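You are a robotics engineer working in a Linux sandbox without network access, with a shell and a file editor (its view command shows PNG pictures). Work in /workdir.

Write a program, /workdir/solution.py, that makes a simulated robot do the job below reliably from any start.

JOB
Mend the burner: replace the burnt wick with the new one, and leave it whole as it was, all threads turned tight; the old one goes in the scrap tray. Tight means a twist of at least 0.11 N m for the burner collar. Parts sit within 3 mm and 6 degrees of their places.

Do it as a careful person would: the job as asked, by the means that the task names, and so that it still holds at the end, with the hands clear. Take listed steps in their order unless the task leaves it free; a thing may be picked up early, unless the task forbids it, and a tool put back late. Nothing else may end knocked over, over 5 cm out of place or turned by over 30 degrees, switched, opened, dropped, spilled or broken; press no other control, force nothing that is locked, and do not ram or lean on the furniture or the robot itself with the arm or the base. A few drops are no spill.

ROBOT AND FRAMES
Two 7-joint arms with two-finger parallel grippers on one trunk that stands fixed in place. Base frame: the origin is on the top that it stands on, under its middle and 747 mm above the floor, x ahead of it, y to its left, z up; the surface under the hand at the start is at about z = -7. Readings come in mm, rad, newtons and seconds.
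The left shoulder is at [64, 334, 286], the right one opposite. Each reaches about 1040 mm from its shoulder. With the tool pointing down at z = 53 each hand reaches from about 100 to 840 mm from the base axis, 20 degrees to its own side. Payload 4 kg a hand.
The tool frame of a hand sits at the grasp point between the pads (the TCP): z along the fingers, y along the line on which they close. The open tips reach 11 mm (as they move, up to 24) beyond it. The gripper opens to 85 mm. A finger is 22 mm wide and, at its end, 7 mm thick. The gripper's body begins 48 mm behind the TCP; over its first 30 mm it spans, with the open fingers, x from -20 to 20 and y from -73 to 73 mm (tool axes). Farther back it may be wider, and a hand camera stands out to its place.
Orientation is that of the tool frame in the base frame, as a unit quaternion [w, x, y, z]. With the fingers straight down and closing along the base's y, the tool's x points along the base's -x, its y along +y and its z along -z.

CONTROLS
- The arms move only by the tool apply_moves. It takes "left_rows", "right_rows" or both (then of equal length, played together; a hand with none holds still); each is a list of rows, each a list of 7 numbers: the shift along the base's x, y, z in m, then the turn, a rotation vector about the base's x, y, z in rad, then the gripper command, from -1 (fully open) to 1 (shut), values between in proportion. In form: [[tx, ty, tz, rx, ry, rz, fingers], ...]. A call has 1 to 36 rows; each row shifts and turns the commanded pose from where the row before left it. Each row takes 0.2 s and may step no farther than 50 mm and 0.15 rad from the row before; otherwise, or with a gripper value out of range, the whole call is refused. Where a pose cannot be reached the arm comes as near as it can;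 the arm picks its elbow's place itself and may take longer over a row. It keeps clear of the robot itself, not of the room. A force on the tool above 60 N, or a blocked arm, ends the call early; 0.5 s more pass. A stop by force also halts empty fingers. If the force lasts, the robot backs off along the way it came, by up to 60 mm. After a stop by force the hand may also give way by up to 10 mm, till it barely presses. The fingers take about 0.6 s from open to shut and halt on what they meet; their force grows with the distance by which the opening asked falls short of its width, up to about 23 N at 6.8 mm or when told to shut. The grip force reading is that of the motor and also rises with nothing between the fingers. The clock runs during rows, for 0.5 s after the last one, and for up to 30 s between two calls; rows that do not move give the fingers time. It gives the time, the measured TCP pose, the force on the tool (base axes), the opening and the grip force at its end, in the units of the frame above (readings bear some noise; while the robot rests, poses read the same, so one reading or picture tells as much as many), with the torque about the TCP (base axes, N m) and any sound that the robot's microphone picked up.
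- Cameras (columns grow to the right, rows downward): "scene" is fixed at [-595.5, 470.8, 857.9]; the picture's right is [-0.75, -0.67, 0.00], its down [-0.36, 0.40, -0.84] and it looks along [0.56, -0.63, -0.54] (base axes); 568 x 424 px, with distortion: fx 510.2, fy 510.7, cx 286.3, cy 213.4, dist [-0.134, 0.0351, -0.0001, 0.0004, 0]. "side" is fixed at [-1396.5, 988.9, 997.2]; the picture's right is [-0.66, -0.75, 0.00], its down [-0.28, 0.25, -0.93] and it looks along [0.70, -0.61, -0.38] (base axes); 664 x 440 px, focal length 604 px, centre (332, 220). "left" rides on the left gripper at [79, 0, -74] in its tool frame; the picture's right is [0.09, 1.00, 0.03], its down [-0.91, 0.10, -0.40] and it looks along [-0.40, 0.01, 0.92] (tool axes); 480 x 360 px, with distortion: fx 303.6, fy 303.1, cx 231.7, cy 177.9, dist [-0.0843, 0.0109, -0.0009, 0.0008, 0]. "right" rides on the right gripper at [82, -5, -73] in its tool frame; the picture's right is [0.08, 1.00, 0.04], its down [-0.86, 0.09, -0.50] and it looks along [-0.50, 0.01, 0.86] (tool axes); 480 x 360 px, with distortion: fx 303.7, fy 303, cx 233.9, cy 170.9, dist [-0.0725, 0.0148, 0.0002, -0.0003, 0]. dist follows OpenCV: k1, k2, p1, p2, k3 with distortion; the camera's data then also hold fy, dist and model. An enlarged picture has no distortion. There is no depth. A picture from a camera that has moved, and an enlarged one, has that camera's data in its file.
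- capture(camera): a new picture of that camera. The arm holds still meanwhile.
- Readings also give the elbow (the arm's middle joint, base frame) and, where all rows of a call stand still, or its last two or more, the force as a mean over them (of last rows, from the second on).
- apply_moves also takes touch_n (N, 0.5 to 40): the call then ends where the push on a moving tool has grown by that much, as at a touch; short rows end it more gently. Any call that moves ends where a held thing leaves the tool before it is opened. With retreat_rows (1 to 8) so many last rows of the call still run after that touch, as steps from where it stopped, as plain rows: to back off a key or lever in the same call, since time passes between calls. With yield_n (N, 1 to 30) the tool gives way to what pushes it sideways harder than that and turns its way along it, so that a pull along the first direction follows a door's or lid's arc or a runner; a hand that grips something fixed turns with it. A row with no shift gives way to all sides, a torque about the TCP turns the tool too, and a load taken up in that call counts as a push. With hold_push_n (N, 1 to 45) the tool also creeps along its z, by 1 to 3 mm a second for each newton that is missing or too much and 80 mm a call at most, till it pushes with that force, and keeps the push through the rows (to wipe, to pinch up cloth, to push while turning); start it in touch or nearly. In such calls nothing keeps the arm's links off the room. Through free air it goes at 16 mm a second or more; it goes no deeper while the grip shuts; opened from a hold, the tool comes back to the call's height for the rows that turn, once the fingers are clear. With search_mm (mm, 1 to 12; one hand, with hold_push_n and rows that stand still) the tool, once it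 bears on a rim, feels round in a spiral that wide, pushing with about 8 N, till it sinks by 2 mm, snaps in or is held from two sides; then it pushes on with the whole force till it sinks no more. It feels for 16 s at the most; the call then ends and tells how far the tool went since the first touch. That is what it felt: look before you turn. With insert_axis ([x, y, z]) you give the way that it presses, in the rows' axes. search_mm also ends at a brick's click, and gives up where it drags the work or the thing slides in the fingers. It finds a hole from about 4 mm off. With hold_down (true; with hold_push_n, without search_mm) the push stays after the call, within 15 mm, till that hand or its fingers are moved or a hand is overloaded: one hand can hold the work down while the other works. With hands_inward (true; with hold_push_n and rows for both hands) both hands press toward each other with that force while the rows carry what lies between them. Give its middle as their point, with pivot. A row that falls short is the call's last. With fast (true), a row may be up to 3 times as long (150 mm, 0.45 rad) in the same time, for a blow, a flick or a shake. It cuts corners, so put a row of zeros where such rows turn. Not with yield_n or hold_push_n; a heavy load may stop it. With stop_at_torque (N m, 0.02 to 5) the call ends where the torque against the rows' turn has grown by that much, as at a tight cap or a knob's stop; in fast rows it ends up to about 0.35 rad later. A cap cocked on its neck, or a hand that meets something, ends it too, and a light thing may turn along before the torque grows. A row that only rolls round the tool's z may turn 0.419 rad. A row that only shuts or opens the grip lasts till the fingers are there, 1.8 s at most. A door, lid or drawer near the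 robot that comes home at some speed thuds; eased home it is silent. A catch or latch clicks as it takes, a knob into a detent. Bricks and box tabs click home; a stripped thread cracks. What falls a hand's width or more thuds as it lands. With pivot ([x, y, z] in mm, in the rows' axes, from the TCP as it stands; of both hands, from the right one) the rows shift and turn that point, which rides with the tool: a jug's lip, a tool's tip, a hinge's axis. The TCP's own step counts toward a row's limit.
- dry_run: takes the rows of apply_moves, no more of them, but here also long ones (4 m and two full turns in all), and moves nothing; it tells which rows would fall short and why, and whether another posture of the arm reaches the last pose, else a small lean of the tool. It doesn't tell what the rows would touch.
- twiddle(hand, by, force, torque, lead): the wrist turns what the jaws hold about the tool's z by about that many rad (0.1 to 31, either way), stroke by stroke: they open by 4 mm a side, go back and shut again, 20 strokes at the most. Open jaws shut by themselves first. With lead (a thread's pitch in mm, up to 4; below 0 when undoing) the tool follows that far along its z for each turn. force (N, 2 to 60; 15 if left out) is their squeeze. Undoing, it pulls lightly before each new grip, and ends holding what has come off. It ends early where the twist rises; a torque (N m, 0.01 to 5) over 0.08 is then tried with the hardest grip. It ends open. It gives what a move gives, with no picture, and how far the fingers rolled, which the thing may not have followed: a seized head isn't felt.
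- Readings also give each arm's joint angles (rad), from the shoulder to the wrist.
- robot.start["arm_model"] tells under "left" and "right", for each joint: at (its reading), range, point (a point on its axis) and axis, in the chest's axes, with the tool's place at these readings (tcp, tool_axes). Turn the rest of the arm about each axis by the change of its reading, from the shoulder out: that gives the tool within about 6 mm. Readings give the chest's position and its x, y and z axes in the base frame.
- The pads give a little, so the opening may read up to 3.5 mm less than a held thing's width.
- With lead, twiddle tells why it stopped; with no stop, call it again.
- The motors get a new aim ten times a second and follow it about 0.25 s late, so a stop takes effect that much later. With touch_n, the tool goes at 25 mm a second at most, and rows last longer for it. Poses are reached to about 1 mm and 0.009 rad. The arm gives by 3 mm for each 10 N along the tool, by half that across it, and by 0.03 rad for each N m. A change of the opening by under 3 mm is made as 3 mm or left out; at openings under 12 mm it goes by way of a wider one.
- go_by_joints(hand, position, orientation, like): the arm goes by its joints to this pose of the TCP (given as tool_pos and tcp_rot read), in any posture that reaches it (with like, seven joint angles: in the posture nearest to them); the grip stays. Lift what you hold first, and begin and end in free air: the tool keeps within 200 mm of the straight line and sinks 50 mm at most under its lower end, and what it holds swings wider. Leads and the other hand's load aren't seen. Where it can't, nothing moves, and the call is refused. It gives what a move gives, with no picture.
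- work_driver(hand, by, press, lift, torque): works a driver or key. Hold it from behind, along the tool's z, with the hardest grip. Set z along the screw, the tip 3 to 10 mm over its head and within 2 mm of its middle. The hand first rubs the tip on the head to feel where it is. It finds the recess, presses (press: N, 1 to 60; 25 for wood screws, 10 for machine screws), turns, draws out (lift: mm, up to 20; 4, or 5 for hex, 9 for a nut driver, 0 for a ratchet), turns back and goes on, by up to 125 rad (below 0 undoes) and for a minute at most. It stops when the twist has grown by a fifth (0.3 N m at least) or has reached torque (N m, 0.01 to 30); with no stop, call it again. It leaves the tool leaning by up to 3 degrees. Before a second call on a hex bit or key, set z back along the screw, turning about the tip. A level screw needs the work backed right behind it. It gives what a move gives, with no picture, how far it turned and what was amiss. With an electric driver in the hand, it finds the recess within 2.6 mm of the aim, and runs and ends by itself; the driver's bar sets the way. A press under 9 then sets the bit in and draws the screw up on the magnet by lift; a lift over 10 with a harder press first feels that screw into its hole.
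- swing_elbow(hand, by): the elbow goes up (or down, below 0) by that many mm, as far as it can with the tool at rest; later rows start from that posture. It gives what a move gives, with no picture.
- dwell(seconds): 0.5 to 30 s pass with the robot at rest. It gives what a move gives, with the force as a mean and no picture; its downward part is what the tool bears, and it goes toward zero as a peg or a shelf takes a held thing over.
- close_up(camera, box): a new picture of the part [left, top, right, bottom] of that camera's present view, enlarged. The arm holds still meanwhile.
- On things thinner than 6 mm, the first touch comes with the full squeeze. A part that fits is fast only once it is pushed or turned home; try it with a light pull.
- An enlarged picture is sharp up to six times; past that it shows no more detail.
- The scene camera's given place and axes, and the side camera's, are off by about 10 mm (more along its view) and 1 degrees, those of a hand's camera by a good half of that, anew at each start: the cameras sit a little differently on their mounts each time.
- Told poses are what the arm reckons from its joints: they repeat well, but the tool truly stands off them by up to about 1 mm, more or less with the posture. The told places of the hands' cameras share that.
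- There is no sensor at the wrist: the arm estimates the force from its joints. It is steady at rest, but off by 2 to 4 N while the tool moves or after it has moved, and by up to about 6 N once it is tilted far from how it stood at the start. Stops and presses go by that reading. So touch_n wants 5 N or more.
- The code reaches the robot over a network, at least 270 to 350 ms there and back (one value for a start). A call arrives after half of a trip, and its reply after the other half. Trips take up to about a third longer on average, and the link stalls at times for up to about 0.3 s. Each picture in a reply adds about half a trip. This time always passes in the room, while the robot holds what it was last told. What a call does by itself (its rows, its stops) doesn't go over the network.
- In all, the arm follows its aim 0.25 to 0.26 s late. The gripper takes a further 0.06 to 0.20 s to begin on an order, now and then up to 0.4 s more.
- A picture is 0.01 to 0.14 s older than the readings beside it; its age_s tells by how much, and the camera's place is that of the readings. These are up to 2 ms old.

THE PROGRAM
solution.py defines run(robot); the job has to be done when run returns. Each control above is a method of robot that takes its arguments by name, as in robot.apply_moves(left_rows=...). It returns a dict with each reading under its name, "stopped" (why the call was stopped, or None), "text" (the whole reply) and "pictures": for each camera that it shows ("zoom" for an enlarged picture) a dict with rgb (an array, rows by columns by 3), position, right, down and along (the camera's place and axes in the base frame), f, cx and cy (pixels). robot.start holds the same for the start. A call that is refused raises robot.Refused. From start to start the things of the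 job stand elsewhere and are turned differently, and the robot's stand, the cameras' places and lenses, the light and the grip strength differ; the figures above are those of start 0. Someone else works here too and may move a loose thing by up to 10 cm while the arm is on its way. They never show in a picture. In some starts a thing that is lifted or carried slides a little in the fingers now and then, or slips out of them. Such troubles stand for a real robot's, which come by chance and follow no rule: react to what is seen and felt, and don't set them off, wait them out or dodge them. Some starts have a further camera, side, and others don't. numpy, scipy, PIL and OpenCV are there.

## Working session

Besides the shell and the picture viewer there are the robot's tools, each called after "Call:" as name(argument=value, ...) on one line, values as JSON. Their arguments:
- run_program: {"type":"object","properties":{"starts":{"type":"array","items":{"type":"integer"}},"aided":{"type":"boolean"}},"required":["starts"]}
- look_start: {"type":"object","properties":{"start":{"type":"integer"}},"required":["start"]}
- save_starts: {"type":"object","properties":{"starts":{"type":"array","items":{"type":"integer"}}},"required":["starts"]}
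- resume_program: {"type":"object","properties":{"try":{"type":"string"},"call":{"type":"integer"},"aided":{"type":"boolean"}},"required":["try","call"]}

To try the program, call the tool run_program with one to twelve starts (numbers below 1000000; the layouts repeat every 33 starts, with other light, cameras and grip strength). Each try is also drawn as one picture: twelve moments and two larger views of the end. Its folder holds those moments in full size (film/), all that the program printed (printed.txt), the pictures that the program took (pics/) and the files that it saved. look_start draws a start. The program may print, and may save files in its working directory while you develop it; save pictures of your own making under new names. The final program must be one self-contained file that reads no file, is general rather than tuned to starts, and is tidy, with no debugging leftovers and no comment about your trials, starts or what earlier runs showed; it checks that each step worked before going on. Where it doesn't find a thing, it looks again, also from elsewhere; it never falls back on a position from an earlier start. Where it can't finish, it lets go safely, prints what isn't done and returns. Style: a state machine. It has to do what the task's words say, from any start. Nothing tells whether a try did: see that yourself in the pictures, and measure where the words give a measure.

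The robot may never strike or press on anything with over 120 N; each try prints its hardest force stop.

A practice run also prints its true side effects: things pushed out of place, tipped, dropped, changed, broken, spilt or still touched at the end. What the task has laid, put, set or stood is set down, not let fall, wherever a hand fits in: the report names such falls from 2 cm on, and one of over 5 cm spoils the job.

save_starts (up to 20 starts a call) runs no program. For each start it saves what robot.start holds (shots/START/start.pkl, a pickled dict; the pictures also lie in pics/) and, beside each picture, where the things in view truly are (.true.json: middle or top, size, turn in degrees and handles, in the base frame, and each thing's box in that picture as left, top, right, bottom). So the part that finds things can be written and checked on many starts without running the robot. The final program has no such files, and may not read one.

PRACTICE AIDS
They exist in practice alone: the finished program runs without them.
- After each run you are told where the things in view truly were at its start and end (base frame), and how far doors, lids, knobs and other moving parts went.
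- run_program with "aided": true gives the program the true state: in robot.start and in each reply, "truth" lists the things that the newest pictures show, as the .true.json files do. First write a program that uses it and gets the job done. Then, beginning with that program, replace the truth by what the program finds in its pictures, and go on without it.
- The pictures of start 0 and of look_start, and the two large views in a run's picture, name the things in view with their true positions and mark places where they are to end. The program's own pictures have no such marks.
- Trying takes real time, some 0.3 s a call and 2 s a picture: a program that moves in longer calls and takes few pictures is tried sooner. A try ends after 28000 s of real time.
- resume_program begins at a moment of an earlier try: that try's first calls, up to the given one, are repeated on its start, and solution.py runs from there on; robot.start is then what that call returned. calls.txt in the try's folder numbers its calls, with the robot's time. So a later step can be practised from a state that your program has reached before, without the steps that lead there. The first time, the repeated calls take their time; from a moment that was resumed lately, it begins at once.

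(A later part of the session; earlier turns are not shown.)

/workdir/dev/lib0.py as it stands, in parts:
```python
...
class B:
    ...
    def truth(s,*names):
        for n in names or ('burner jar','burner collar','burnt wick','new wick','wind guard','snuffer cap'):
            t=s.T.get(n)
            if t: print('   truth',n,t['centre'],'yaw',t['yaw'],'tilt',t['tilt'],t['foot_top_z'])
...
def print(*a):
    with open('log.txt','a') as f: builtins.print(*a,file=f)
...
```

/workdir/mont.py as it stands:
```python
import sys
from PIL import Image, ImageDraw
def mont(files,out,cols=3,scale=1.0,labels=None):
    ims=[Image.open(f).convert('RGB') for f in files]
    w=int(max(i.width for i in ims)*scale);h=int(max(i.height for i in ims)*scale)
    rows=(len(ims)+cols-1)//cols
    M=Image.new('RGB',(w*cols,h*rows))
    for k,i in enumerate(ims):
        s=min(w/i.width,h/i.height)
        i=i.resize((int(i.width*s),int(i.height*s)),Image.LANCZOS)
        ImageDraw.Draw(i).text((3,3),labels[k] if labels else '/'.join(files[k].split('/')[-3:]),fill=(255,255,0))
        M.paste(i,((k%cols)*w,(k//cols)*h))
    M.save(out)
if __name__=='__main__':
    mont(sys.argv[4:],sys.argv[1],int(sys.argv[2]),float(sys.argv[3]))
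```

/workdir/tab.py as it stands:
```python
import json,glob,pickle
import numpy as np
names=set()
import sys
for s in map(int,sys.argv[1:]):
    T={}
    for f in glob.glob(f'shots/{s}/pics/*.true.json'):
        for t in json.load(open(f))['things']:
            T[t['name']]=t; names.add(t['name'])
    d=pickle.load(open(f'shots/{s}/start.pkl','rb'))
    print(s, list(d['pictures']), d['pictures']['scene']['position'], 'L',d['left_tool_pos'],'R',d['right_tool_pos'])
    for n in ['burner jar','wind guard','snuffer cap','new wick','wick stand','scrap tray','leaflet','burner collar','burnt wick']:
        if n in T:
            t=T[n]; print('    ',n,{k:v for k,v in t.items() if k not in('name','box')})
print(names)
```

```bash
cd /workdir; for d in $(ls -d runs/*|tail -3); do echo $d; cut -c1-300 $d/log.txt | grep -v ^grip | sed 's/\.0\b//g; s/\[\]//; s/, /,/g'; done
```

```text
runs/015_start14
go [ 153. -207.  340.] t 5.7 p [207.3,-182.1,343.4] q [0.001,0.808,0.589,0] F [-0.7,1.9,0.6] T [-0.12,0.06,0.18] gap 85.2 0 j [ 0.83  1.05 -1.83  0.98  1.24  2.05  3.06] stop None
   >> ['left hand out of reach,approached as far as the arm can: row 15 (row 15: joint 6,7 at its end (1 is at the shoulder); short by 4 mm and 0.035 rad)',"left joints allow a turn about the tool's z of: [0,-6.283]"]
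go [ 153.  -207.   113.4] t 10.4 p [206.3,-181.5,115.7] q [0.001,0.808,0.589,0.001] F [-0.3,1.6,-0.2] T [-0.15,-0.09,0.17] gap 34.8 0.1 j [ 0.69  1.3  -1.58  1.44  1.3   1.61  2.88] stop None
   >> ["left joints allow a turn about the tool's z of: [0.175,-6.283]"]
go [ 153.  -207.   165.4] t 14 p [206.6,-181.7,168.8] q [0,0.808,0.589,-0.001] F [-0.2,1.7,-0.4] T [-0.3,-0.11,0.07] gap 0 19.6 j [ 0.7   1.22 -1.62  1.38  1.24  1.69  2.92] stop None
   >> ["left joints allow a turn about the tool's z of: [0.175,-6.283]"]
go [ 141.1 -138.   165.4] t 15.7 p [194.5,-112.8,169.2] q [0.002,0.808,0.589,0] F [-0.5,3,0.5] T [-0.46,-0.03,-0.05] gap 0 19.4 j [ 0.57  1.19 -1.68  1.64  1.18  1.65  2.77] stop None
   >> ["left joints allow a turn about the tool's z of: [0.349,-6.283]"]
go [ 141.1 -138.    47. ] t 17.8 p [194.5,-113.4,50.1] q [0,0.808,0.589,0] F [-0.6,2,0.3] T [-0.21,-0.31,0.08] gap 0 19.2 j [ 0.58  1.37 -1.53  1.76  1.38  1.5   2.7 ] stop None
   >> ["left joints allow a turn about the tool's z of: [0.349,-6.283]"]
go [ 141.1 -138.   165. ] t 20.9 p [194,-113.1,169.1] q [0.001,0.808,0.589,0] F [-0.2,1.4,-1.1] T [-0.28,-0.02,-0.08] gap 34.8 0.2 j [ 0.58  1.19 -1.68  1.64  1.18  1.65  2.78] stop None
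   >> ["left joints allow a turn about the tool's z of: [0.349,-6.283]"]
go [ 153. -207.  165.] t 23.8 p [206.4,-182.4,168.1] q [-0.002,0.808,0.589,0] F [-0.3,1.8,-1.6] T [-0.24,0.1,0.13] gap 74.8 0 j [ 0.71  1.22 -1.62  1.37  1.23  1.69  2.92] stop None
   >> ["left joints allow a turn about the tool's z of: [0.175,-6.283]"]
go [ 153.  -207.    82.3] t 25.7 p [206.2,-182,85.5] q [0.001,0.808,0.589,0.001] F [-0.5,2.6,-0.2] T [-0.53,-0.07,0.12] gap 74.8 0 j [ 0.69  1.34 -1.54  1.47  1.34  1.57  2.87] stop None
   >> ["left joints allow a turn about the tool's z of: [0.175,-6.283]"]
go [ 153.  -207.   152.3] t 29.5 p [206.2,-182.1,156.7] q [0.001,0.808,0.589,-0.001] F [-0.1,1.9,-0.9] T [-0.35,0.08,0.02] gap 40.8 0.1 j [ 0.7   1.23 -1.61  1.39  1.25  1.66  2.91] stop None
   >> ["left joints allow a turn about the tool's z of: [0.175,-6.283]"]
go [ 141.1 -138.   152.3] t 31.1 p [194.2,-112.8,156.3] q [0.002,0.808,0.589,-0.001] F [1,0.5,0.4] T [0.04,0.1,-0.02] gap 40.8 0.1 j [ 0.57  1.21 -1.67  1.66  1.2   1.63  2.76] stop None
   >> ["left joints allow a turn about the tool's z of: [0.349,-6.283]"]
go [ 141.1 -138.    34.7] t 33.2 p [194.7,-113.4,38.5] q [0,0.808,0.589,0] F [-0.2,1.2,0.8] T [-0.24,-0.07,-0.01] gap 40.8 0 j [ 0.58  1.39 -1.52  1.76  1.4   1.48  2.7 ] stop None
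   >> ["left joints allow a turn about the tool's z of: [0.349,-6.283]"]
go [ 141.1 -138.   155. ] t 36.3 p [194.2,-113.5,159.3] q [0.001,0.808,0.589,-0.001] F [0.5,2.2,-0.6] T [-0.51,0.17,0.12] gap 74.8 0 j [ 0.57  1.2  -1.67  1.65  1.2   1.63  2.77] stop None
   >> ["left joints allow a turn about the tool's z of: [0.349,-6.283]"]
go [ 153. -207.  145.] t 37.6 p [207.1,-182.5,148.5] q [-0.003,0.808,0.589,0] F [-0.7,2.4,0.8] T [-0.33,-0.12,0.07] gap 74.8 0.1 j [ 0.7   1.25 -1.6   1.39  1.26  1.66  2.91] stop None
   >> ["left joints allow a turn about the tool's z of: [0.175,-6.283]"]
S 0.9 start p [206.6,-183.2,149.2] F 0.6 Tz -0.03 gap 44.9 | jar [153,-207,27] -64 col [50,63] 0 rel 0  
go [ 153.  -207.    75.7] t 44.1 p [206.9,-182.3,79.6] q [0.004,0.189,0.982,0] F [-0.2,2.7,-1.9] T [-0.31,-0.01,0.16] gap 44.9 0.1 j [ 1.    0.83 -0.51  1.49  0.47  0.94  1.87] stop None
   >> ["left joints allow a turn about the tool's z of: [1.571,-5.76]"]
side 12 -0.3 p [206.7,-182.6,36.6] F -0.2 Tz 0.09 gap 0 | jar [146,-204,27] -62 col [50,63] 0 rel 0  
0
tip 30 -0.9 0 p [145,-209.4,72.8] F 26.8 Tz 0.31 gap 0 | jar [115,-201,27] -82 col [50,63] 0 rel 0  
tip 30 -0.9 0 p [146.6,-209.4,66.8] F 19.4 Tz 0.18 gap 0 | jar [112,-195,27] -83 col [50,63] 0 rel 0  
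tip 30 -0.9 0 p [142.7,-213.3,67] F 29.6 Tz 0.27 gap 0 | jar [112,-191,27] -90 col [50,63] 0 rel 0  
eased p [144.9,-203.5,68] F -0.5 Tz 0.13 gap 0 | jar [113,-182,27] -90 col [50,63] 0 rel 0  
tip 36 0.9 0 p [101.7,-178.9,22.8] F 1.6 Tz 0.17 gap 0 | jar [67,-151,27] -124 col [50,63] 0 rel 0  
tip 36 0.9 0 p [102.3,-183.5,18.8] F 30.3 Tz -0.03 gap 0 | jar [65,-146,27] -120 col [50,63] 0 rel 0  
tip 36 0.9 0 p [104.4,-182,18.8] F 34.6 Tz -0.07 gap 0 | jar [65,-146,27] -120 col [50,63] 0 rel 0  
eased p [101.5,-178.5,20] F 0.4 Tz -0.03 gap 0 | jar [65,-146,27] -120 col [50,63] 0 rel 0  
side 6 4.4 p [65.2,-136.6,76.3] F 5.6 Tz -0.1 gap 46.4 | jar [60,-138,27] -101 col [50,63] 0 rel 0  
side 6 4.4 p [65.7,-138,76] F 5 Tz 0.1 gap 46.4 | jar [70,-142,27] -74 col [50,63] 0 rel 0  
side 6 4.4 p [66.8,-131.7,76.2] F 7.7 Tz -0.03 gap 46.4 | jar [61,-133,27] -75 col [50,63] 0 rel 0  
side 6 4.4 p [67.7,-132.3,75.7] F 6.8 Tz 0.14 gap 46.4 | jar [72,-137,27] -48 col [50,63] 0 rel 0  
side 6 4.4 p [68.6,-125.4,75.6] F 5.6 Tz 0 gap 46.4 | jar [62,-127,27] -37 col [50,63] 0 rel 0  
side 6 4.4 p [69.1,-127.1,75.2] F 6 Tz -0.02 gap 46.4 | jar [73,-132,27] -8 col [50,63] 0 rel 0  
lifted p [74,-129.2,125] F 0 Tz 0.04 gap 46.4 | jar [78,-133,27] -8 col [50,63] 0 rel 0  
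go [  74.  -129.    83.7] t 147 p [74.1,-129,81.5] q [0.001,0.952,-0.306,-0.001] F [0.3,1.2,-0.2] T [-0.24,-0.01,0.15] gap 46.4 22.7 j [ 1.18  0.71 -0.55  1.76  0.49  0.8  -1.35] stop None
   >> ["left joints allow a turn about the tool's z of: [5.061,-2.618]"]
lowered p [74.1,-129,81.5] F -0.2 Tz 0.15 gap 46.4 | jar [78,-133,27] -8 col [50,63] 0 rel 0  
touch p [74,-129.5,75] F 0.1 Tz 0.06 gap 46.4 | jar [79,-133,27] -8 col [50,63] 0 rel 0 stopped in row 6 (left hand): the force on the tool changed by as much 
on p [74.3,-130,74.3] F 4.6 Tz 0.03 gap 46.4 | jar [73,-137,27] -13 col [50,63] 0 rel 0  
on p [73.5,-130.2,73.8] F 5.2 Tz 0.21 gap 46.4 | jar [67,-133,27] -28 col [50,63] 0 rel 0  
on p [73,-130.3,73.6] F 5.4 Tz 0.15 gap 46.4 | jar [68,-127,27] -38 col [50,63] 0 rel 0  
on p [73,-129.9,73.2] F 7.7 Tz 0.18 gap 46.4 | jar [74,-124,27] -50 col [50,63] 0 rel 0  
go [  75.  -131.    76.7] t 171.8 p [75,-131.5,78.8] q [0,0.951,-0.308,-0.002] F [-1.7,3.1,3] T [-0.3,-0.16,0.06] gap 46.4 23.4 j [ 1.98  0.73  0.7   1.79 -0.61  0.86 -0.37] stop None
   >> ["left joints allow a turn about the tool's z of: [4.887,0]"]
side 6 -4.4 p [74.8,-131.7,77.2] F 5.8 Tz 0.1 gap 46.4 | jar [75,-132,27] -34 col [50,63] 0 rel 0  
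side 6 -4.4 p [75.1,-131.8,73.9] F 2.2 Tz 0.02 gap 46.4 | jar [70,-134,27] -43 col [50,63] 0 rel 0  
side 6 -4.4 p [74.3,-131.7,72.1] F 4 Tz 0.13 gap 46.4 | jar [69,-128,27] -53 col [50,63] 0 rel 0  
side 6 -4.4 p [74.6,-131.2,71.7] F 4.8 Tz 0.21 gap 46.4 | jar [76,-126,27] -64 col [50,63] 0 rel 0  
side 6 -4.4 p [74.9,-130.4,77.2] F 6.8 Tz 0.13 gap 46.4 | jar [75,-131,27] -56 col [50,63] 0 rel 0  
side 6 -4.4 p [74.8,-130.7,77.1] F 4.6 Tz -0.02 gap 46.4 | jar [75,-132,27] -58 col [50,63] 0 rel 0  
side 6 -4.4 p [75.3,-131.2,76.3] F 4.1 Tz 0 gap 46.4 | jar [75,-132,27] -59 col [50,63] 0 rel 0  
side 6 -4.4 p [74.4,-131,74] F 5.5 Tz -0.04 gap 46.4 | jar [75,-128,27] -66 col [50,63] 0 rel 0  
go [  72.  -130.    75.7] t 216.3 p [72.1,-131.7,79.1] q [0.002,-0.53,0.848,0.003] F [1.6,1.2,6.2] T [-0.11,0.26,0.02] gap 46.4 23.4 j [ 1.76  0.66  0.32  1.77 -0.28  0.77  0.74] stop None
   >> ["left joints allow a turn about the tool's z of: [3.491,-1.222]"]
side 12 -0.3 p [71.1,-131.5,76.5] F 11.7 Tz 0.02 gap 46.4 | jar [72,-131,27] -62 col [50,63] 0 rel 0  
tip 30 -0.9 0 p [70,-136.1,64.9] F 29.4 Tz 0.47 gap 46 | jar [71,-135,27] -78 col [50,63] 0 rel 0  
tip 30 -0.9 0 p [69.3,-136.1,65.1] F 31.1 Tz 0.32 gap 46 | jar [71,-135,27] -96 col [50,63] 0 rel 0  
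tip 30 -0.9 0 p [69.1,-134.9,65.2] F 30.7 Tz 0.29 gap 46 | jar [71,-135,27] -113 col [50,63] 0 rel 0  
eased p [72.5,-130,65] F 0.4 Tz 0.06 gap 46 | jar [74,-131,27] -113 col [50,63] 0 rel 0  
end p [73.4,-128.9,245.2] F -0.4 Tz 0.03 gap 46 | jar [74,-129,27] -113 col [50,63] 0 rel 0  
runs/015_start20
go [ 281. -193.  340.] t 5 p [320.8,-155.3,344.5] q [0.001,0.717,0.697,0] F [1.1,0.1,0.8] T [-0.01,0.24,-0.08] gap 85.2 0.1 j [ 0.66  1.04 -1.79  0.88  1.26  2.05  3.06] stop None
   >> ['left hand out of reach,approached as far as the arm can: row 13 (row 13: joint 6,7 at its end (1 is at the shoulder); short by 9 mm and 0.087 rad)',"left joints allow a turn about the tool's z of: [0,-6.283]"]
go [ 281.  -193.   126.2] t 9.7 p [321,-155.3,131.1] q [0.001,0.717,0.697,-0.001] F [1.6,-1.3,-0.3] T [0.14,0.36,0.06] gap 34.8 0 j [ 0.51  1.27 -1.57  1.35  1.28  1.63  2.87] stop None
   >> ["left joints allow a turn about the tool's z of: [0.175,-6.283]"]
go [ 281.  -193.   178.2] t 13.2 p [320.6,-154.8,183.6] q [0.001,0.717,0.697,-0.001] F [1.1,0.3,0.3] T [-0.01,0.2,-0.11] gap 0 29.6 j [ 0.52  1.2  -1.61  1.28  1.23  1.71  2.91] stop None
   >> ["left joints allow a turn about the tool's z of: [0.175,-6.283]"]
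go [ 253.8 -128.5  178.2] t 14.8 p [293,-90.4,183.4] q [0.002,0.717,0.697,-0.001] F [2.5,0.5,0.7] T [0.08,0.4,-0.04] gap 0 29.4 j [ 0.39  1.17 -1.67  1.56  1.17  1.66  2.76] stop None
   >> ["left joints allow a turn about the tool's z of: [0.349,-6.283]"]
go [ 253.8 -128.5   51.2] t 17 p [293.6,-90.5,55.7] q [0,0.718,0.696,0] F [0.1,0.5,0.5] T [-0.08,0.1,-0.01] gap 0 29 j [ 0.39  1.35 -1.52  1.69  1.36  1.49  2.68] stop None
   >> ["left joints allow a turn about the tool's z of: [0.349,-6.283]"]
go [ 253.8 -128.5  164. ] t 19.9 p [293.8,-90.8,170.1] q [0.001,0.717,0.697,0] F [0.7,0.2,-0.2] T [-0.07,0.07,-0.03] gap 34.8 0 j [ 0.39  1.18 -1.65  1.57  1.18  1.64  2.75] stop None
   >> ["left joints allow a turn about the tool's z of: [0.349,-6.283]"]
go [ 281. -193.  164.] t 22.6 p [320.9,-155.1,169.1] q [-0.002,0.717,0.697,-0.001] F [1.6,1.5,0.6] T [-0.2,0.32,0.06] gap 74.9 0 j [ 0.52  1.22 -1.6   1.29  1.24  1.69  2.9 ] stop None
   >> ["left joints allow a turn about the tool's z of: [0.175,-6.283]"]
go [ 281.  -193.    92.4] t 24.2 p [321.1,-154.6,96.8] q [0,0.717,0.697,0] F [2.5,-0.3,0.2] T [0.2,0.31,0.01] gap 74.9 0 j [ 0.5   1.32 -1.54  1.39  1.32  1.58  2.85] stop None
   >> ["left joints allow a turn about the tool's z of: [0.175,-6.283]"]
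go [ 281.  -193.   162.4] t 28.1 p [320.4,-155.2,168.7] q [0,0.717,0.697,-0.001] F [1.1,0.3,0.3] T [-0.04,0.16,-0.04] gap 46.8 0.1 j [ 0.52  1.22 -1.59  1.3   1.23  1.68  2.9 ] stop None
   >> ["left joints allow a turn about the tool's z of: [0.175,-6.283]"]
go [ 253.8 -128.5  162.4] t 29.8 p [293.1,-90.6,168] q [0.002,0.717,0.697,-0.001] F [0.1,-1.4,-0.3] T [0.35,0.05,0.05] gap 46.8 0 j [ 0.39  1.18 -1.65  1.58  1.19  1.64  2.75] stop None
   >> ["left joints allow a turn about the tool's z of: [0.349,-6.283]"]
go [ 253.8 -128.5   38.6] t 32 p [292.8,-90.7,43.6] q [0,0.717,0.697,-0.001] F [0.1,0.6,0.8] T [-0.07,0.09,-0.03] gap 46.8 0 j [ 0.39  1.37 -1.5   1.7   1.38  1.48  2.67] stop None
   >> ["left joints allow a turn about the tool's z of: [0.349,-6.283]"]
go [ 253.8 -128.5  154. ] t 35 p [293.5,-91,159.5] q [0.001,0.717,0.697,-0.001] F [0.4,-1,0.4] T [0.1,0.22,-0.02] gap 74.9 0 j [ 0.39  1.2  -1.64  1.59  1.2   1.63  2.74] stop None
   >> ["left joints allow a turn about the tool's z of: [0.349,-6.283]"]
go [ 281. -193.  144.] t 36.3 p [320.8,-155.7,148.8] q [-0.002,0.717,0.697,0] F [1,1,0.8] T [-0.2,0.2,-0.11] gap 74.9 0 j [ 0.52  1.25 -1.58  1.32  1.25  1.66  2.89] stop None
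   >> ["left joints allow a turn about the tool's z of: [0.175,-6.283]"]
S 1.0142857142857142 start p [320.6,-155.4,149.8] F 0 Tz 0.02 gap 44.9 | jar [281,-193,29] -67 col [55,69] 0 rel 0  
go [ 281.  -193.    81.9] t 41.9 p [320.7,-154.5,87.4] q [0.002,0.049,0.999,0.002] F [2.2,0.9,0.8] T [-0.08,0.29,0.01] gap 44.9 0 j [ 0.82  0.85 -0.48  1.4   0.43  1.    1.84] stop None
   >> ["left joints allow a turn about the tool's z of: [1.571,-5.934]"]
side 12 -0.3 p [321.2,-155.2,58.6] F 1.6 Tz -0.03 gap 0 | jar [272,-195,29] -65 col [55,69] 0 rel 0  
0
tip 30 -0.9 0 p [265.5,-204.4,29.8] F 0.6 Tz -0.01 gap 0 | jar [212,-220,29] -95 col [55,69] 0 rel 0  
tip 30 -0.9 0 p [266.3,-214,26.2] F 28 Tz 0.21 gap 0 | jar [210,-213,29] -110 col [55,69] 0 rel 0  
tip 30 -0.9 0 p [263.8,-215.8,26.3] F 30.3 Tz 0.25 gap 0 | jar [211,-199,29] -127 col [55,69] 0 rel 0  
eased p [265.4,-204.5,28.3] F 1.3 Tz 0.01 gap 0 | jar [212,-188,29] -127 col [55,69] 0 rel 0  
tip 36 0.9 0 p [205.9,-190.8,71.5] F 35 Tz -0.19 gap 0 | jar [170,-171,32] -157 col [55,74] 6 rel 0  
tip 36 0.9 0 p [209.1,-191.2,71.3] F 36.2 Tz -0.08 gap 0 | jar [171,-173,33] -156 col [55,76] 9 rel 0  
tip 36 0.9 0 p [208.1,-192.6,70.8] F 33 Tz -0.11 gap 0 | jar [167,-179,35] -151 col [55,79] 14 rel 0  
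eased p [201.3,-186.6,72.7] F -0.2 Tz -0.02 gap 0 | jar [162,-174,29] -153 col [55,69] 0 rel 0  
side 6 4.4 p [154,-153.8,80] F 0.5 Tz 0 gap 0 | jar [155,-121,29] -156 col [55,69] 0 rel 0 stopped in row 3 (left hand): the held thing left the tool; the comman 
side 6 4.4 p [154.1,-153.4,77.9] F 4.3 Tz -0.03 gap 0 | jar [118,-128,29] -122 col [55,69] 0 rel 0  
side 6 4.4 p [115.7,-102.3,59.9] F -0.2 Tz 0.03 gap 0 | jar [83,-59,29] -121 col [55,69] 0 rel 0  
side 6 4.4 p [115.6,-101.5,36.6] F 0 Tz -0.01 gap 0 | jar [44,-69,29] -143 col [55,69] 0 rel 0  
side 6 4.4 p [88.9,-28,61.8] F 1.5 Tz -0.11 gap 0 | jar [86,19,29] -83 col [55,69] 0 rel 0  
side 6 4.4 p [89.2,-27.3,59.8] F 2.1 Tz -0.11 gap 0 | jar [86,20,29] -83 col [55,69] 0 rel 0  
lifted p [87.2,33,131.5] F -0.3 Tz 0.04 gap 0 | jar [74,70,29] -50 col [55,69] 0 rel 0  
lowered p [86.7,33.4,89.9] F 1.1 Tz -0.15 gap 0 | jar [74,70,29] -50 col [55,69] 0 rel 0  
touch p [87.2,33,78.6] F 1.6 Tz 0.05 gap 0 | jar [74,70,29] -50 col [55,69] 0 rel 0  
on p [86.3,32.2,71.5] F 7.2 Tz 0.05 gap 0 | jar [74,70,29] -50 col [55,69] 0 rel 0  
on p [86.5,32.6,68.1] F 0.2 Tz -0.01 gap 0 | jar [81,80,32] -51 col [55,75] 8 rel 0  
on p [85.3,32.5,63.2] F 0.3 Tz -0.01 gap 0 | jar [88,90,29] -51 col [55,69] 0 rel 0 stopped in row 5 (left hand): the arm was blocked (hand on something o 
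on p [83.9,32,59.2] F -0.1 Tz 0.02 gap 0 | jar [88,91,29] -51 col [55,69] 0 rel 0 stopped in row 4 (left hand): the arm was blocked (hand on something o 
go [ 58.  151.   82.9] t 161 p [75.7,120.7,83.6] q [0.007,-0.7,0.714,0.004] F [1,0.6,0.7] T [-0.13,0.13,0] gap 45.1 0.1 j [ 1.15  0.31 -0.42  2.53  0.37  0.37 -0.32] stop None
   >> ['left hand out of reach,approached as far as the arm can: row 2 (row 2: joint 4 at its end (1 is at the shoulder); short by 5 mm and 0 rad)',"left joints allow a turn about the tool's z of: [4.887,-2.967]",'stops so far: 2']
side 6 -4.4 p [75.9,118.6,73.1] F 0.8 Tz -0.02 gap 0 | jar [51,162,29] -127 col [55,69] 0 rel 0  
side 6 -4.4 p [75.6,118.2,72] F 0.9 Tz -0.04 gap 0 | jar [52,163,29] -127 col [55,69] 0 rel 0  
< truncated lines 132-139 >
...de 6 -4.4 p [75.4,112.8,46.4] F 2.1 Tz 0.04 gap 0 | jar [45,184,29] -128 col [55,69] 0 rel 0  
side 6 -4.4 p [75.2,111.4,44.2] F 0.9 Tz -0.05 gap 0 | jar [45,184,29] -128 col [55,69] 0 rel 0  
side 6 -4.4 p [76.1,109.7,41.8] F 0.4 Tz -0.01 gap 0 | jar [45,184,29] -128 col [55,69] 0 rel 0  
go [ 45.  184.   84.9] t 197.4 p [75.8,108.5,41.3] q [0.011,-0.576,0.817,0.002] F [0,1.6,0.3] T [-0.13,0.14,-0.06] gap 45.1 0 j [ 0.68  1.16 -1.5   2.53  1.36  1.21 -1.23] stop None
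   >> ['left hand out of reach,approached as far as the arm can: row 1 (row 1: joint 4 at its end (1 is at the shoulder); short by 32 mm and 0 rad)',"left joints allow a turn about the tool's z of: [4.538,-2.269]",'stops so far: 2']
go [ 39.  184.   81.9] t 202.5 p [69.7,105.5,39.1] q [-0.006,0.991,0.132,-0.011] F [0.9,0.8,1.4] T [0.01,0.17,0.05] gap 45.1 0.1 j [ 0.94  0.62 -0.76  2.53  1.24  0.41 -3.08] stop None
   >> ["left joints allow a turn about the tool's z of: [6.283,0]",'stops so far: 2']
side 12 -0.3 p [69.7,104.5,34.3] F 0.7 Tz 0.03 gap 0 | jar [38,186,29] -134 col [55,69] 0 rel 0  
go [ 38.  186.   96.1] t 209.7 p [69.4,103.7,34.2] q [-0.009,0.991,0.132,-0.008] F [1.2,-0.8,0.1] T [0.2,0.31,-0.11] gap 45.6 0 j [ 1.02  0.6  -0.65  2.53  1.22  0.36 -3.05] stop None
   >> ['left hand out of reach,approached as far as the arm can: row 1 (row 1: joint 4,7 at its end (1 is at the shoulder); short by 18 mm and 0 rad)',"left joints allow a turn about the tool's z of: [6.283,-0.524]",'stops so far: 2']
tip 30 -0.9 0 p [70,102.2,25.7] F 0.6 Tz 0.11 gap 0 | jar [38,186,29] -134 col [55,69] 0 rel 0  
tip 30 -0.9 0 p [69.9,101,22] F 1 Tz -0.12 gap 0 | jar [38,186,29] -134 col [55,69] 0 rel 0  
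tip 30 -0.9 0 p [69.7,100.3,17.7] F 0.8 Tz -0.04 gap 0 | jar [38,186,29] -134 col [55,69] 0 rel 0  
eased p [70.5,99.4,18.7] F 0.4 Tz -0.03 gap 0 | jar [38,186,29] -134 col [55,69] 0 rel 0  
end p [86.3,34.4,243.8] F 0.4 Tz -0.12 gap 45.6 | jar [38,186,29] -134 col [55,69] 0 rel 0  
runs/015_start5
go [ 547. -640.  340.] t 3 p [517.2,-605.7,337.8] q [0.001,0.541,0.841,-0.002] F [-0.7,-1.4,-0.6] T [0.13,-0.04,0.04] gap 85.1 0.2 j [ 0.    1.    1.84  1.04 -1.16  2.05 -3.06] stop None
   >> ['right hand out of reach,approached as far as the arm can: row 10 (row 10: joint 6,7 at its end (1 is at the shoulder); short by 11 mm and 0.087 rad)',"right joints allow a turn about the tool's z of: [0,-6.283]"]
go [ 547.  -640.   131.9] t 7.7 p [517.6,-605.5,129.7] q [0.001,0.541,0.841,0] F [0.8,0.2,-1] T [-0.04,0.07,0.29] gap 35.5 0.1 j [ 0.12  1.22  1.61  1.48 -1.22  1.63 -2.9 ] stop None
   >> ["right joints allow a turn about the tool's z of: [0.175,-6.283]"]
go [ 547.  -640.   183.9] t 11.1 p [516.8,-605.7,182.7] q [0.001,0.541,0.841,-0.001] F [-0.2,-1.7,1] T [0.13,-0.08,-0.22] gap 0 18.1 j [ 0.11  1.13  1.64  1.41 -1.15  1.7  -2.94] stop None
   >> ["right joints allow a turn about the tool's z of: [0.175,-6.283]"]
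go [ 487.9 -602.4  183.9] t 12.7 p [457.3,-567.9,182.4] q [0.003,0.541,0.841,-0.001] F [1.4,-1.5,0.6] T [0.39,0.14,0.18] gap 0 17.5 j [ 0.24  1.09  1.71  1.68 -1.08  1.64 -2.79] stop None
   >> ["right joints allow a turn about the tool's z of: [0.349,-6.283]"]
go [ 487.9 -602.4   55.8] t 15.1 p [457.2,-568.3,53.7] q [0.001,0.541,0.841,0] F [0.8,-3.3,0.6] T [0.53,0.07,0.23] gap 0 17.9 j [ 0.22  1.29  1.55  1.81 -1.3   1.49 -2.7 ] stop None
   >> ["right joints allow a turn about the tool's z of: [0.349,-6.283]"]
go [ 487.9 -602.4  168. ] t 18.1 p [457.4,-568.2,167.1] q [0.001,0.541,0.841,-0.001] F [-1,-1.6,-0.8] T [0.19,-0.24,-0.07] gap 34.8 0.1 j [ 0.23  1.12  1.7   1.7  -1.11  1.63 -2.77] stop None
   >> ["right joints allow a turn about the tool's z of: [0.349,-6.283]"]
go [ 547. -640.  168.] t 20.7 p [516.4,-605.8,166.2] q [-0.001,0.541,0.841,-0.001] F [0,-1,-0.7] T [0.12,0.06,0.11] gap 74.9 0 j [ 0.11  1.17  1.64  1.43 -1.17  1.69 -2.93] stop None
   >> ["right joints allow a turn about the tool's z of: [0.175,-6.283]"]
go [ 547.  -640.    97.8] t 22.3 p [516.6,-605.4,95.9] q [0.001,0.541,0.841,0] F [-1.1,-2.3,1.6] T [0.34,-0.19,0.3] gap 74.9 0.2 j [ 0.12  1.26  1.57  1.52 -1.26  1.58 -2.88] stop None
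   >> ["right joints allow a turn about the tool's z of: [0.175,-6.283]"]
go [ 547.  -640.   167.8] t 26.1 p [516.8,-605.8,166.4] q [0.002,0.541,0.841,-0.001] F [-0.8,-0.9,-0.8] T [0.11,-0.2,-0.11] gap 48.1 0.2 j [ 0.11  1.16  1.63  1.44 -1.17  1.68 -2.93] stop None
   >> ["right joints allow a turn about the tool's z of: [0.175,-6.283]"]
go [ 487.9 -602.4  167.8] t 27.9 p [457.5,-567.6,166] q [0.002,0.541,0.841,0] F [0.4,-4.2,-0.8] T [0.65,-0.07,0.1] gap 48.1 0.1 j [ 0.24  1.12  1.7   1.7  -1.11  1.63 -2.78] stop None
   >> ["right joints allow a turn about the tool's z of: [0.349,-6.283]"]
go [ 487.9 -602.4   43.2] t 30.1 p [457.6,-568.1,41.9] q [0.001,0.541,0.841,0] F [-2.1,-0.1,-1.1] T [-0.01,-0.34,0.24] gap 48.1 0.1 j [ 0.21  1.31  1.53  1.82 -1.33  1.47 -2.7 ] stop None
   >> ["right joints allow a turn about the tool's z of: [0.349,-6.283]"]
go [ 487.9 -602.4  158. ] t 33.1 p [457.6,-568.3,156.7] q [0.002,0.541,0.841,-0.001] F [-0.6,-2.9,-1.5] T [0.39,0,0.04] gap 74.9 0.1 j [ 0.23  1.14  1.69  1.71 -1.13  1.62 -2.77] stop None
   >> ["right joints allow a turn about the tool's z of: [0.349,-6.283]"]
go [ 547. -640.  148.] t 34.3 p [516.4,-605.4,145.8] q [-0.002,0.541,0.841,-0.001] F [-1.3,-2.8,-0.8] T [0.36,-0.19,0.12] gap 74.9 0 j [ 0.11  1.2   1.62  1.46 -1.2   1.66 -2.91] stop None
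   >> ["right joints allow a turn about the tool's z of: [0.175,-6.283]"]
S 1.0285714285714285 start p [516.6,-605.7,147.3] F -2.2 Tz 0.04 gap 44.8 | jar [547,-640,34] -38 col [60,75] 0 rel 0  
go [ 547.  -640.    86.8] t 39.5 p [517.6,-610.1,90.9] q [0.006,-0.176,0.984,-0.005] F [0.5,-5,9.1] T [0.01,0.19,0.13] gap 53.6 3.6 j [-0.26  0.78  0.5   1.51 -0.43  0.94 -1.9 ] stop None
   >> ["right joints allow a turn about the tool's z of: [1.571,-6.109]"]
side 12 -0.3 p [519.2,-609.7,86.1] F 10.3 Tz 0.16 gap 54.3 | jar [541,-636,34] -52 col [60,76] 1 rel 0  
0.7
go [ 540.  -636.   101.1] t 55 p [538.7,-631.8,94.2] q [0.001,-0.029,1,0] F [-1.6,-1.2,1.3] T [0.34,-0.02,0.05] gap 52.1 0.2 j [-0.26  0.86  0.58  1.37 -0.49  1.06 -2.16] stop None
   >> ["right joints allow a turn about the tool's z of: [1.222,-6.283]"]
tip 30 -0.9 0 p [540.7,-636.7,91.3] F 1.7 Tz -0.03 gap 37.2 | jar [556,-651,34] -58 col [60,75] 0 rel 3 stopped in row 6 (right hand): the held thing left the tool; the comma 
tip 30 -0.9 0 p [546.7,-641.7,86.4] F 4.1 Tz -0.06 gap 44.1 | jar [560,-658,34] -64 col [60,75] 0 rel 3 stopped in row 5 (right hand): the held thing left the tool; the comma 
tip 30 -0.9 0 p [550.8,-644.8,81.9] F 6.6 Tz 0.05 gap 48.8 | jar [562,-661,34] -66 col [60,75] 0 rel 4 stopped in row 5 (right hand): the held thing left the tool; the comma 
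eased p [550.9,-642.3,89.9] F 3.5 Tz 0.01 gap 38.4 | jar [561,-662,34] -67 col [60,75] 0 rel 3  
tip 36 0.9 0 p [565.2,-669.4,101.6] F 3.6 Tz 0.08 gap 30 | jar [572,-690,34] -69 col [60,75] 0 rel 19 stopped in row 11 (right hand): the held thing left the tool; the comm 
tip 36 0.9 0 p [571.1,-678.8,100.2] F 32.1 Tz -0.05 gap 32.5 | jar [579,-696,35] -64 col [60,77] 3 rel 28  
tip 36 0.9 0 p [572.6,-678.6,89.7] F 21 Tz 0.27 gap 67.3 | jar [584,-699,39] -63 col [61,82] 10 rel 46  
eased p [564.9,-674.4,101.3] F 7.3 Tz 0.17 gap 31.2 | jar [580,-692,36] -64 col [61,78] 4 rel 46  
go [ 588.  -699.   101.8] t 96.9 p [588.4,-694.6,98.5] q [0.066,-0.241,0.968,-0.038] F [-0.9,-2.6,2.7] T [0.37,-0.07,0.26] gap 51.1 0.9 j [-0.42  0.9   0.45  1.21 -0.49  0.99 -1.72] stop None
   >> ["right joints allow a turn about the tool's z of: [1.571,-5.585]"]
go [ 610.  -717.    86.8] t 101 p [611.2,-712.4,84.4] q [0.034,0.345,0.936,-0.069] F [-1.5,-2.3,5.9] T [0.45,-0.17,0.28] gap 55.3 3.3 j [-0.12  1.27  1.35  1.02 -1.14  1.4  -2.76] stop None
   >> ["right joints allow a turn about the tool's z of: [0.349,-6.283]"]
side 6 4.4 p [611.8,-711.9,85.4] F 5.1 Tz 0.02 gap 54 | jar [621,-730,34] -71 col [60,75] 0 rel 46 stopped in row 5 (right hand): the held thing left the tool; the comma 
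side 6 4.4 p [613.7,-712.9,81.6] F 7.9 Tz -0.08 gap 55.3 | jar [635,-699,34] 1 col [60,75] 0 rel 46  
go [ 643.  -745.    87.8] t 126.4 p [612.8,-714.3,86.8] q [0.022,0.479,0.874,-0.073] F [0.2,-1.8,4.7] T [0.48,0,0.09] gap 51.7 2.9 j [-0.14  1.46  1.79  0.92 -1.52  1.69 -3.06] stop None
   >> ['right hand out of reach,approached as far as the arm can: row 1 (row 1: joint 7 at its end (1 is at the shoulder); short by 13 mm and 0 rad)',"right joints allow a turn about the tool's z of: [0,-6.109]"]
side 6 4.4 p [612.8,-714.5,85.7] F 4.4 Tz 0.02 gap 51.1 | jar [644,-747,38] -85 col [61,81] 8 rel 47 stopped in row 6 (right hand): the held thing left the tool; the comma 
side 6 4.4 p [612.6,-715.3,87.7] F 3.6 Tz 0 gap 42 | jar [643,-749,38] -88 col [61,81] 8 rel 46 stopped in row 3 (right hand): the held thing left the tool; the comma 
go [ 643.  -751.    88.8] t 144.9 p [612,-715.2,89.8] q [0.025,0.481,0.873,-0.075] F [0,-1.8,4.7] T [0.35,-0.06,0] gap 52.1 0.6 j [-0.13  1.46  1.8   0.93 -1.52  1.7  -3.06] stop None
   >> ['right hand out of reach,approached as far as the arm can: row 1 (row 1: joint 7 at its end (1 is at the shoulder); short by 14 mm and 0 rad)',"right joints allow a turn about the tool's z of: [0,-6.109]"]
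side 6 4.4 p [612.2,-715.8,90.5] F 5.2 Tz 0.07 gap 35.9 | jar [640,-758,38] -107 col [61,81] 7 rel 46 stopped in row 6 (right hand): the held thing left the tool; the comma 
side 6 4.4 p [611.2,-717.8,94.9] F 2.5 Tz 0.21 gap 26.8 | jar [670,-730,43] -44 col [58,90] 24 rel 50 stopped in row 6 (right hand): the held thing left the tool; the comma 
go [ 669.  -739.   136.8] t 168.7 p [669.2,-738.4,112.1] q [0.074,-0.329,0.941,-0.036] F [-1.4,-2.5,-1.7] T [0.35,-0.28,0.04] gap 22.4 11.8 j [-0.33  1.34  1.52  0.65 -1.52  1.62 -1.5 ] stop stopped in row 3 (right hand): the held thing left the tool; the commanded pose is now the measured 
   >> ["right joints allow a turn about the tool's z of: [1.571,-4.538]",'stopped in row 3 (right hand): the held thing left the tool; the commanded pose is now the measured one']
lifted p [669.2,-738.4,112.1] F -1.7 Tz 0.04 gap 22.4 | jar [726,-743,39] -38 col [61,83] 10 rel 46 stopped in row 3 (right hand): the held thing left the tool; the comma 
lowered p [669.5,-738.5,94.7] F -1.1 Tz 0.45 gap 0 | jar [726,-743,39] -38 col [61,83] 10 rel 46  
touch p [669.1,-739.1,83.4] F -0.9 Tz 0.27 gap 0 | jar [726,-743,39] -38 col [61,83] 10 rel 46  
on p [673.6,-741.7,50.6] F -0.5 Tz 0.23 gap 0 | jar [726,-743,39] -38 col [61,83] 10 rel 46  
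on p [675.5,-743.8,38.4] F 5.7 Tz 0.15 gap 0 | jar [727,-745,39] -40 col [61,84] 11 rel 45  
on p [675.5,-744,38.4] F 5.5 Tz 0.13 gap 0 | jar [727,-745,39] -40 col [61,84] 11 rel 45  
on p [676.4,-744.2,38.4] F 7 Tz 0.13 gap 0 | jar [727,-745,39] -40 col [61,83] 10 rel 45  
go [ 728.  -745.    89.8] t 185.2 p [676,-743.5,40.4] q [0.034,0.359,0.93,-0.075] F [0.3,-1.7,0.8] T [0.24,0.14,0.12] gap 45.2 0 j [-0.3   1.48  1.66  0.51 -1.5   1.56 -3.06] stop None
   >> ['right hand out of reach,approached as far as the arm can: row 1 (row 1: joint 7 at its end (1 is at the shoulder); short by 35 mm and 0 rad)',"right joints allow a turn about the tool's z of: [0,-6.109]"]
go [ 747.  -718.    87.8] t 190.6 p [694,-715.9,38.4] q [-0.083,0.717,-0.692,0] F [-1.3,-3.4,-1.6] T [0.55,-0.42,0.09] gap 45.2 0.3 j [-0.55  1.47  1.55  0.12 -1.71  1.65 -0.88] stop None
   >> ["right joints allow a turn about the tool's z of: [2.094,-3.84]"]
side 6 -4.4 p [698.1,-715.6,23.6] F 6.4 Tz 0.26 gap 0 | jar [774,-699,39] -43 col [61,83] 10 rel 45  
side 6 -4.4 p [696.3,-717.3,23.4] F 8 Tz 0.09 gap 0 | jar [774,-699,39] -43 col [61,83] 10 rel 45  
side 6 -4.4 p [696.1,-717.1,23.4] F 7.1 Tz 0.15 gap 0 | jar [774,-699,39] -43 col [61,83] 10 rel 45  
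side 6 -4.4 p [696.1,-717.1,23.4] F 7.1 Tz 0.16 gap 0 | jar [774,-699,39] -43 col [61,83] 10 rel 45  
go [ 774.  -699.    89.8] t 205.2 p [699.6,-711.4,24.4] q [0.036,0.327,0.941,-0.076] F [0.4,-2.9,0.7] T [0.18,0.07,0.02] gap 45.2 0.1 j [-0.25  1.5   1.59  0.5  -1.44  1.52 -3.06] stop None
   >> ['right hand out of reach,approached as far as the arm can: row 1 (row 1: joint 7 at its end (1 is at the shoulder); short by 30 mm and 0 rad)',"right joints allow a turn about the tool's z of: [0,-6.109]"]
go [ 779.  -691.    86.8] t 210.5 p [701.2,-706.7,24] q [-0.082,0.735,-0.673,0.002] F [-0.8,-6.6,5.8] T [0.39,0.23,0.19] gap 46.4 1.7 j [-0.54  1.49  1.41  0.12 -1.56  1.62 -0.84] stop None
   >> ["right joints allow a turn about the tool's z of: [2.269,-3.84]"]
side 6 -4.4 p [704.7,-703.9,23.3] F 7.6 Tz 0.08 gap 0 | jar [781,-696,39] -41 col [61,83] 10 rel 45  
side 6 -4.4 p [702.8,-703.8,23.2] F 5.8 Tz 0.05 gap 0 | jar [781,-696,39] -41 col [61,83] 10 rel 45  
side 6 -4.4 p [702.4,-704.3,23.2] F 7 Tz 0.04 gap 0 | jar [781,-696,39] -41 col [61,83] 10 rel 45  
side 6 -4.4 p [702.4,-704.3,23.2] F 7.1 Tz 0.03 gap 0 | jar [781,-696,39] -41 col [61,83] 10 rel 45  
go [ 781.  -696.    89.8] t 225.8 p [704.7,-702.1,25.3] q [0.033,0.319,0.944,-0.075] F [-1.5,-1.8,-1] T [0.27,-0.24,0.11] gap 44.8 0.1 j [-0.25  1.51  1.65  0.48 -1.5   1.54 -3.07] stop None
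   >> ['right hand out of reach,approached as far as the arm can: row 1 (row 1: joint 7 at its end (1 is at the shoulder); short by 30 mm and 0 rad)',"right joints allow a turn about the tool's z of: [0,-6.109]"]
go [ 785.  -690.    86.8] t 230.6 p [707.8,-697.1,24.4] q [-0.086,0.738,-0.669,0.002] F [-1.7,-2.4,1.3] T [0.28,-0.35,0.15] gap 44.8 0.9 j [-0.53  1.49  1.53  0.1  -1.7   1.62 -0.86] stop None
   >> ["right joints allow a turn about the tool's z of: [2.269,-3.84]"]
side 12 -0.3 p [711.3,-696.6,23.3] F 10 Tz 0.1 gap 0 | jar [789,-698,40] -40 col [61,85] 14 rel 44  
go [ 788.  -694.   101.1] t 239.7 p [727.4,-694.9,41] q [0.085,-0.631,0.771,-0.017] F [-0.4,-2.6,-0.4] T [0.31,0.04,0.1] gap 44.8 0 j [-0.53  1.47  1.55  0.04 -1.7   1.58 -1.21] stop None
   >> ['right hand out of reach,approached as far as the arm can: row 2 (row 2: joint 4 at its end (1 is at the shoulder); short by 9 mm and 0 rad)',"right joints allow a turn about the tool's z of: [1.745,-4.189]"]
tip 30 -0.9 0 p [735.3,-695,23.2] F 26.2 Tz 0.16 gap 0 | jar [798,-702,42] -41 col [61,87] 19 rel 44  
tip 30 -0.9 0 p [737.8,-696.4,23.1] F 27 Tz 0.29 gap 0 | jar [793,-695,39] -43 col [61,84] 11 rel 45  
tip 30 -0.9 0 p [739.2,-698.1,22.9] F 29.7 Tz 0.38 gap 0 | jar [793,-695,39] -43 col [61,84] 11 rel 45  
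eased p [731.1,-690.1,23.5] F 1.7 Tz 0.11 gap 0 | jar [793,-695,39] -43 col [61,84] 11 rel 45  
go [ 669. -739.  248.] t 256.2 p [669.6,-736.4,242.6] q [0.069,-0.232,0.969,-0.05] F [0.6,-2.1,-0.5] T [0.29,0.13,0.17] gap 45.2 0 j [-0.46  1.17  1.48  0.28 -1.43  1.77 -1.93] stop None
   >> ["right joints allow a turn about the tool's z of: [1.047,-4.887]"]
end p [669.6,-736.4,242.6] F -0.5 Tz 0.17 gap 45.2 | jar [793,-695,39] -43 col [61,84] 11 rel 45  
```

```bash
mkdir -p /workdir/dev/src; cd /workdir
cat > dev/src/a_head.py <<'E'
"""Mend the spirit burner: change its burnt wick for the new one.

Lengths are in mm and angles in rad, in the base frame unless said otherwise.
"""
import itertools

import cv2
import numpy as np
from scipy import ndimage
from scipy.spatial import cKDTree
from scipy.spatial.transform import Rotation

UP = np.array([0.0, 0.0, 1.0])


class Setback(Exception):
    """A step did not work; the state machine looks again and has another try."""


class Slipped(Setback):
    """The held thing has left the fingers."""


# ---------------------------------------------------------------- geometry

def unit(v):
    return v / np.maximum(np.linalg.norm(v, axis=-1, keepdims=True), 1e-9)


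def norm(v):
    return np.linalg.norm(v, axis=-1)


def wrap(angle):
    return (angle + np.pi) % (2 * np.pi) - np.pi


def rot(vector):
    return Rotation.from_rotvec(vector).as_matrix()


def rotvec(matrix):
    return Rotation.from_matrix(matrix).as_rotvec()


def rot_z(a):
    c, s = np.cos(a), np.sin(a)
    return np.array([[c, -s, 0.0], [s, c, 0.0], [0.0, 0.0, 1.0]])


def rot_y(a):
    c, s = np.cos(a), np.sin(a)
    return np.array([[c, 0.0, s], [0.0, 1.0, 0.0], [-s, 0.0, c]])


def heading(azimuth):
    return np.array([np.cos(azimuth), np.sin(azimuth), 0.0])


def azimuth_of(v):
    return np.arctan2(v[1], v[0])


def angle_between(a, b):
    return np.arctan2(norm(np.cross(a, b)), a @ b)


def swing(a, b):
    """The shortest turn that takes direction a to direction b."""
    return rot(unit(np.cross(a, b)) * angle_between(a, b))


def tool_down(azimuth, pitch=0.0):
    """Fingers down with the camera towards azimuth; pitch swings the fingers that way."""
    return rot_z(azimuth) @ rot_y(-pitch) @ np.diag([1.0, -1.0, -1.0])
E
cat > dev/kin_test.py <<'E'
exec(open('dev/src/a_head.py').read())
import pickle
class K:
    def __init__(s,start,name):
        m=start['arm_model'][name];P=np.array(m['point'])+start['chest position']
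        s.shoulder=np.r_[P[0,:2],P[1,2]]
        s.L=[norm(P[3]-P[1]),norm(P[5]-P[3]),norm(np.array(m['tcp'])+start['chest position']-P[5])]
        sd=1 if name=='left' else -1
        s.sign=np.array([-sd,1,sd,1,sd,1,sd])
    def fk(s,q):
        a=q*s.sign;R=rot_z(a[0])@rot_y(a[1]);e=s.shoulder+R[:,2]*s.L[0]
        R=R@rot_z(a[2])@rot_y(a[3]);w=e+R[:,2]*s.L[1]
        R=R@rot_z(a[4])@rot_y(a[5])@rot_z(a[6]-np.pi/2)
        return e,w,w+R[:,2]*s.L[2],R
for n in (0,1,4,21,22,30):
    d=pickle.load(open(f'shots/{n}/start.pkl','rb'))
    for h in('left','right'):
        k=K(d,h);e,w,p,R=k.fk(np.array(d[h+'_joint angles']));q=d[h+'_tcp_rot']
        Rt=Rotation.from_quat(np.roll(q,-1)).as_matrix();c=d['pictures'][h]
        print(n,h,np.round(k.L),np.round(p-d[h+'_tool_pos'],1),np.round(rotvec(R@Rt.T),3),'cam',np.round(Rt.T@(c['position']-d[h+'_tool_pos'])),np.round(Rt.T@c['along'],2),np.round(Rt.T@c['right'],2),c['f'],c['rgb'].shape)
E
python3 dev/kin_test.py
```

```text
0 left [421. 314. 310.] [0.6 1.3 0. ] [ 0.     0.002 -1.571] cam [ 80.   1. -74.] [-0.4   0.01  0.92] [0.09 1.   0.03] 303.6 (360, 480, 3)
0 right [421. 314. 310.] [-15.3  -0.1   4.1] [ 0.003 -0.002 -1.571] cam [ 82.  -6. -72.] [-0.5   0.01  0.87] [0.08 1.   0.04] 303.7 (360, 480, 3)
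1 left [421. 314. 310.] [ 0.4  0.1 -0.3] [-1.000e-03 -1.000e-03 -1.572e+00] cam [ 82.  -1. -76.] [-0.45  0.04  0.89] [ 0.05  1.   -0.03] 306.5 (360, 480, 3)
1 right [421. 314. 310.] [-5.6  1.3  0.9] [-0.002  0.003 -1.572] cam [ 79.   2. -76.] [-0.41  0.04  0.91] [-0.    1.   -0.05] 370.4 (360, 480, 3)
4 left [421. 314. 310.] [ 2.2 -0.1 -1.3] [ 0.    -0.002 -1.572] cam [ 82.  -3. -75.] [-0.35 -0.02  0.93] [-0.06  1.    0.  ] 347.7 (360, 480, 3)
4 right [421. 314. 310.] [-3.3  3.6  2.7] [-1.000e-03 -5.000e-03 -1.571e+00] cam [ 78.   3. -79.] [-0.47  0.04  0.88] [-0.07  0.99 -0.08] 357.7 (360, 480, 3)
21 left [421. 314. 310.] [-8.  -1.6  1.7] [-1.00e-03  2.00e-03 -1.57e+00] cam [ 81.   3. -75.] [-0.46 -0.02  0.89] [0.03 1.   0.04] 359.8 (360, 480, 3)
21 right [421. 315. 310.] [ 1.2 -1.2  0.5] [ 0.002  0.003 -1.571] cam [ 82.  -7. -75.] [-0.47 -0.04  0.88] [0.05 1.   0.07] 303.1 (360, 480, 3)
22 left [421. 314. 310.] [ 3.5 -2.1 -3.5] [ 0.007  0.003 -1.572] cam [ 82.  -2. -77.] [-0.5  -0.    0.87] [-0.07  1.   -0.04] 349.7 (360, 480, 3)
22 right [421. 314. 310.] [-8.6  1.5  2.5] [ 0.005 -0.003 -1.569] cam [ 77.  -0. -74.] [-0.49  0.06  0.87] [ 0.09  1.   -0.02] 322.9 (360, 480, 3)
30 left [421. 314. 310.] [16.5 -1.7 -5.9] [ 0.000e+00 -1.000e-03 -1.571e+00] cam [ 81.   8. -79.] [-0.36  0.03  0.93] [-0.01  1.   -0.04] 355.5 (360, 480, 3)
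30 right [421. 314. 310.] [ 5.1  0.9 -0.4] [ 0.004  0.002 -1.572] cam [ 75.   0. -73.] [-0.45  0.06  0.89] [ 0.08  1.   -0.02] 326.1 (360, 480, 3)
```

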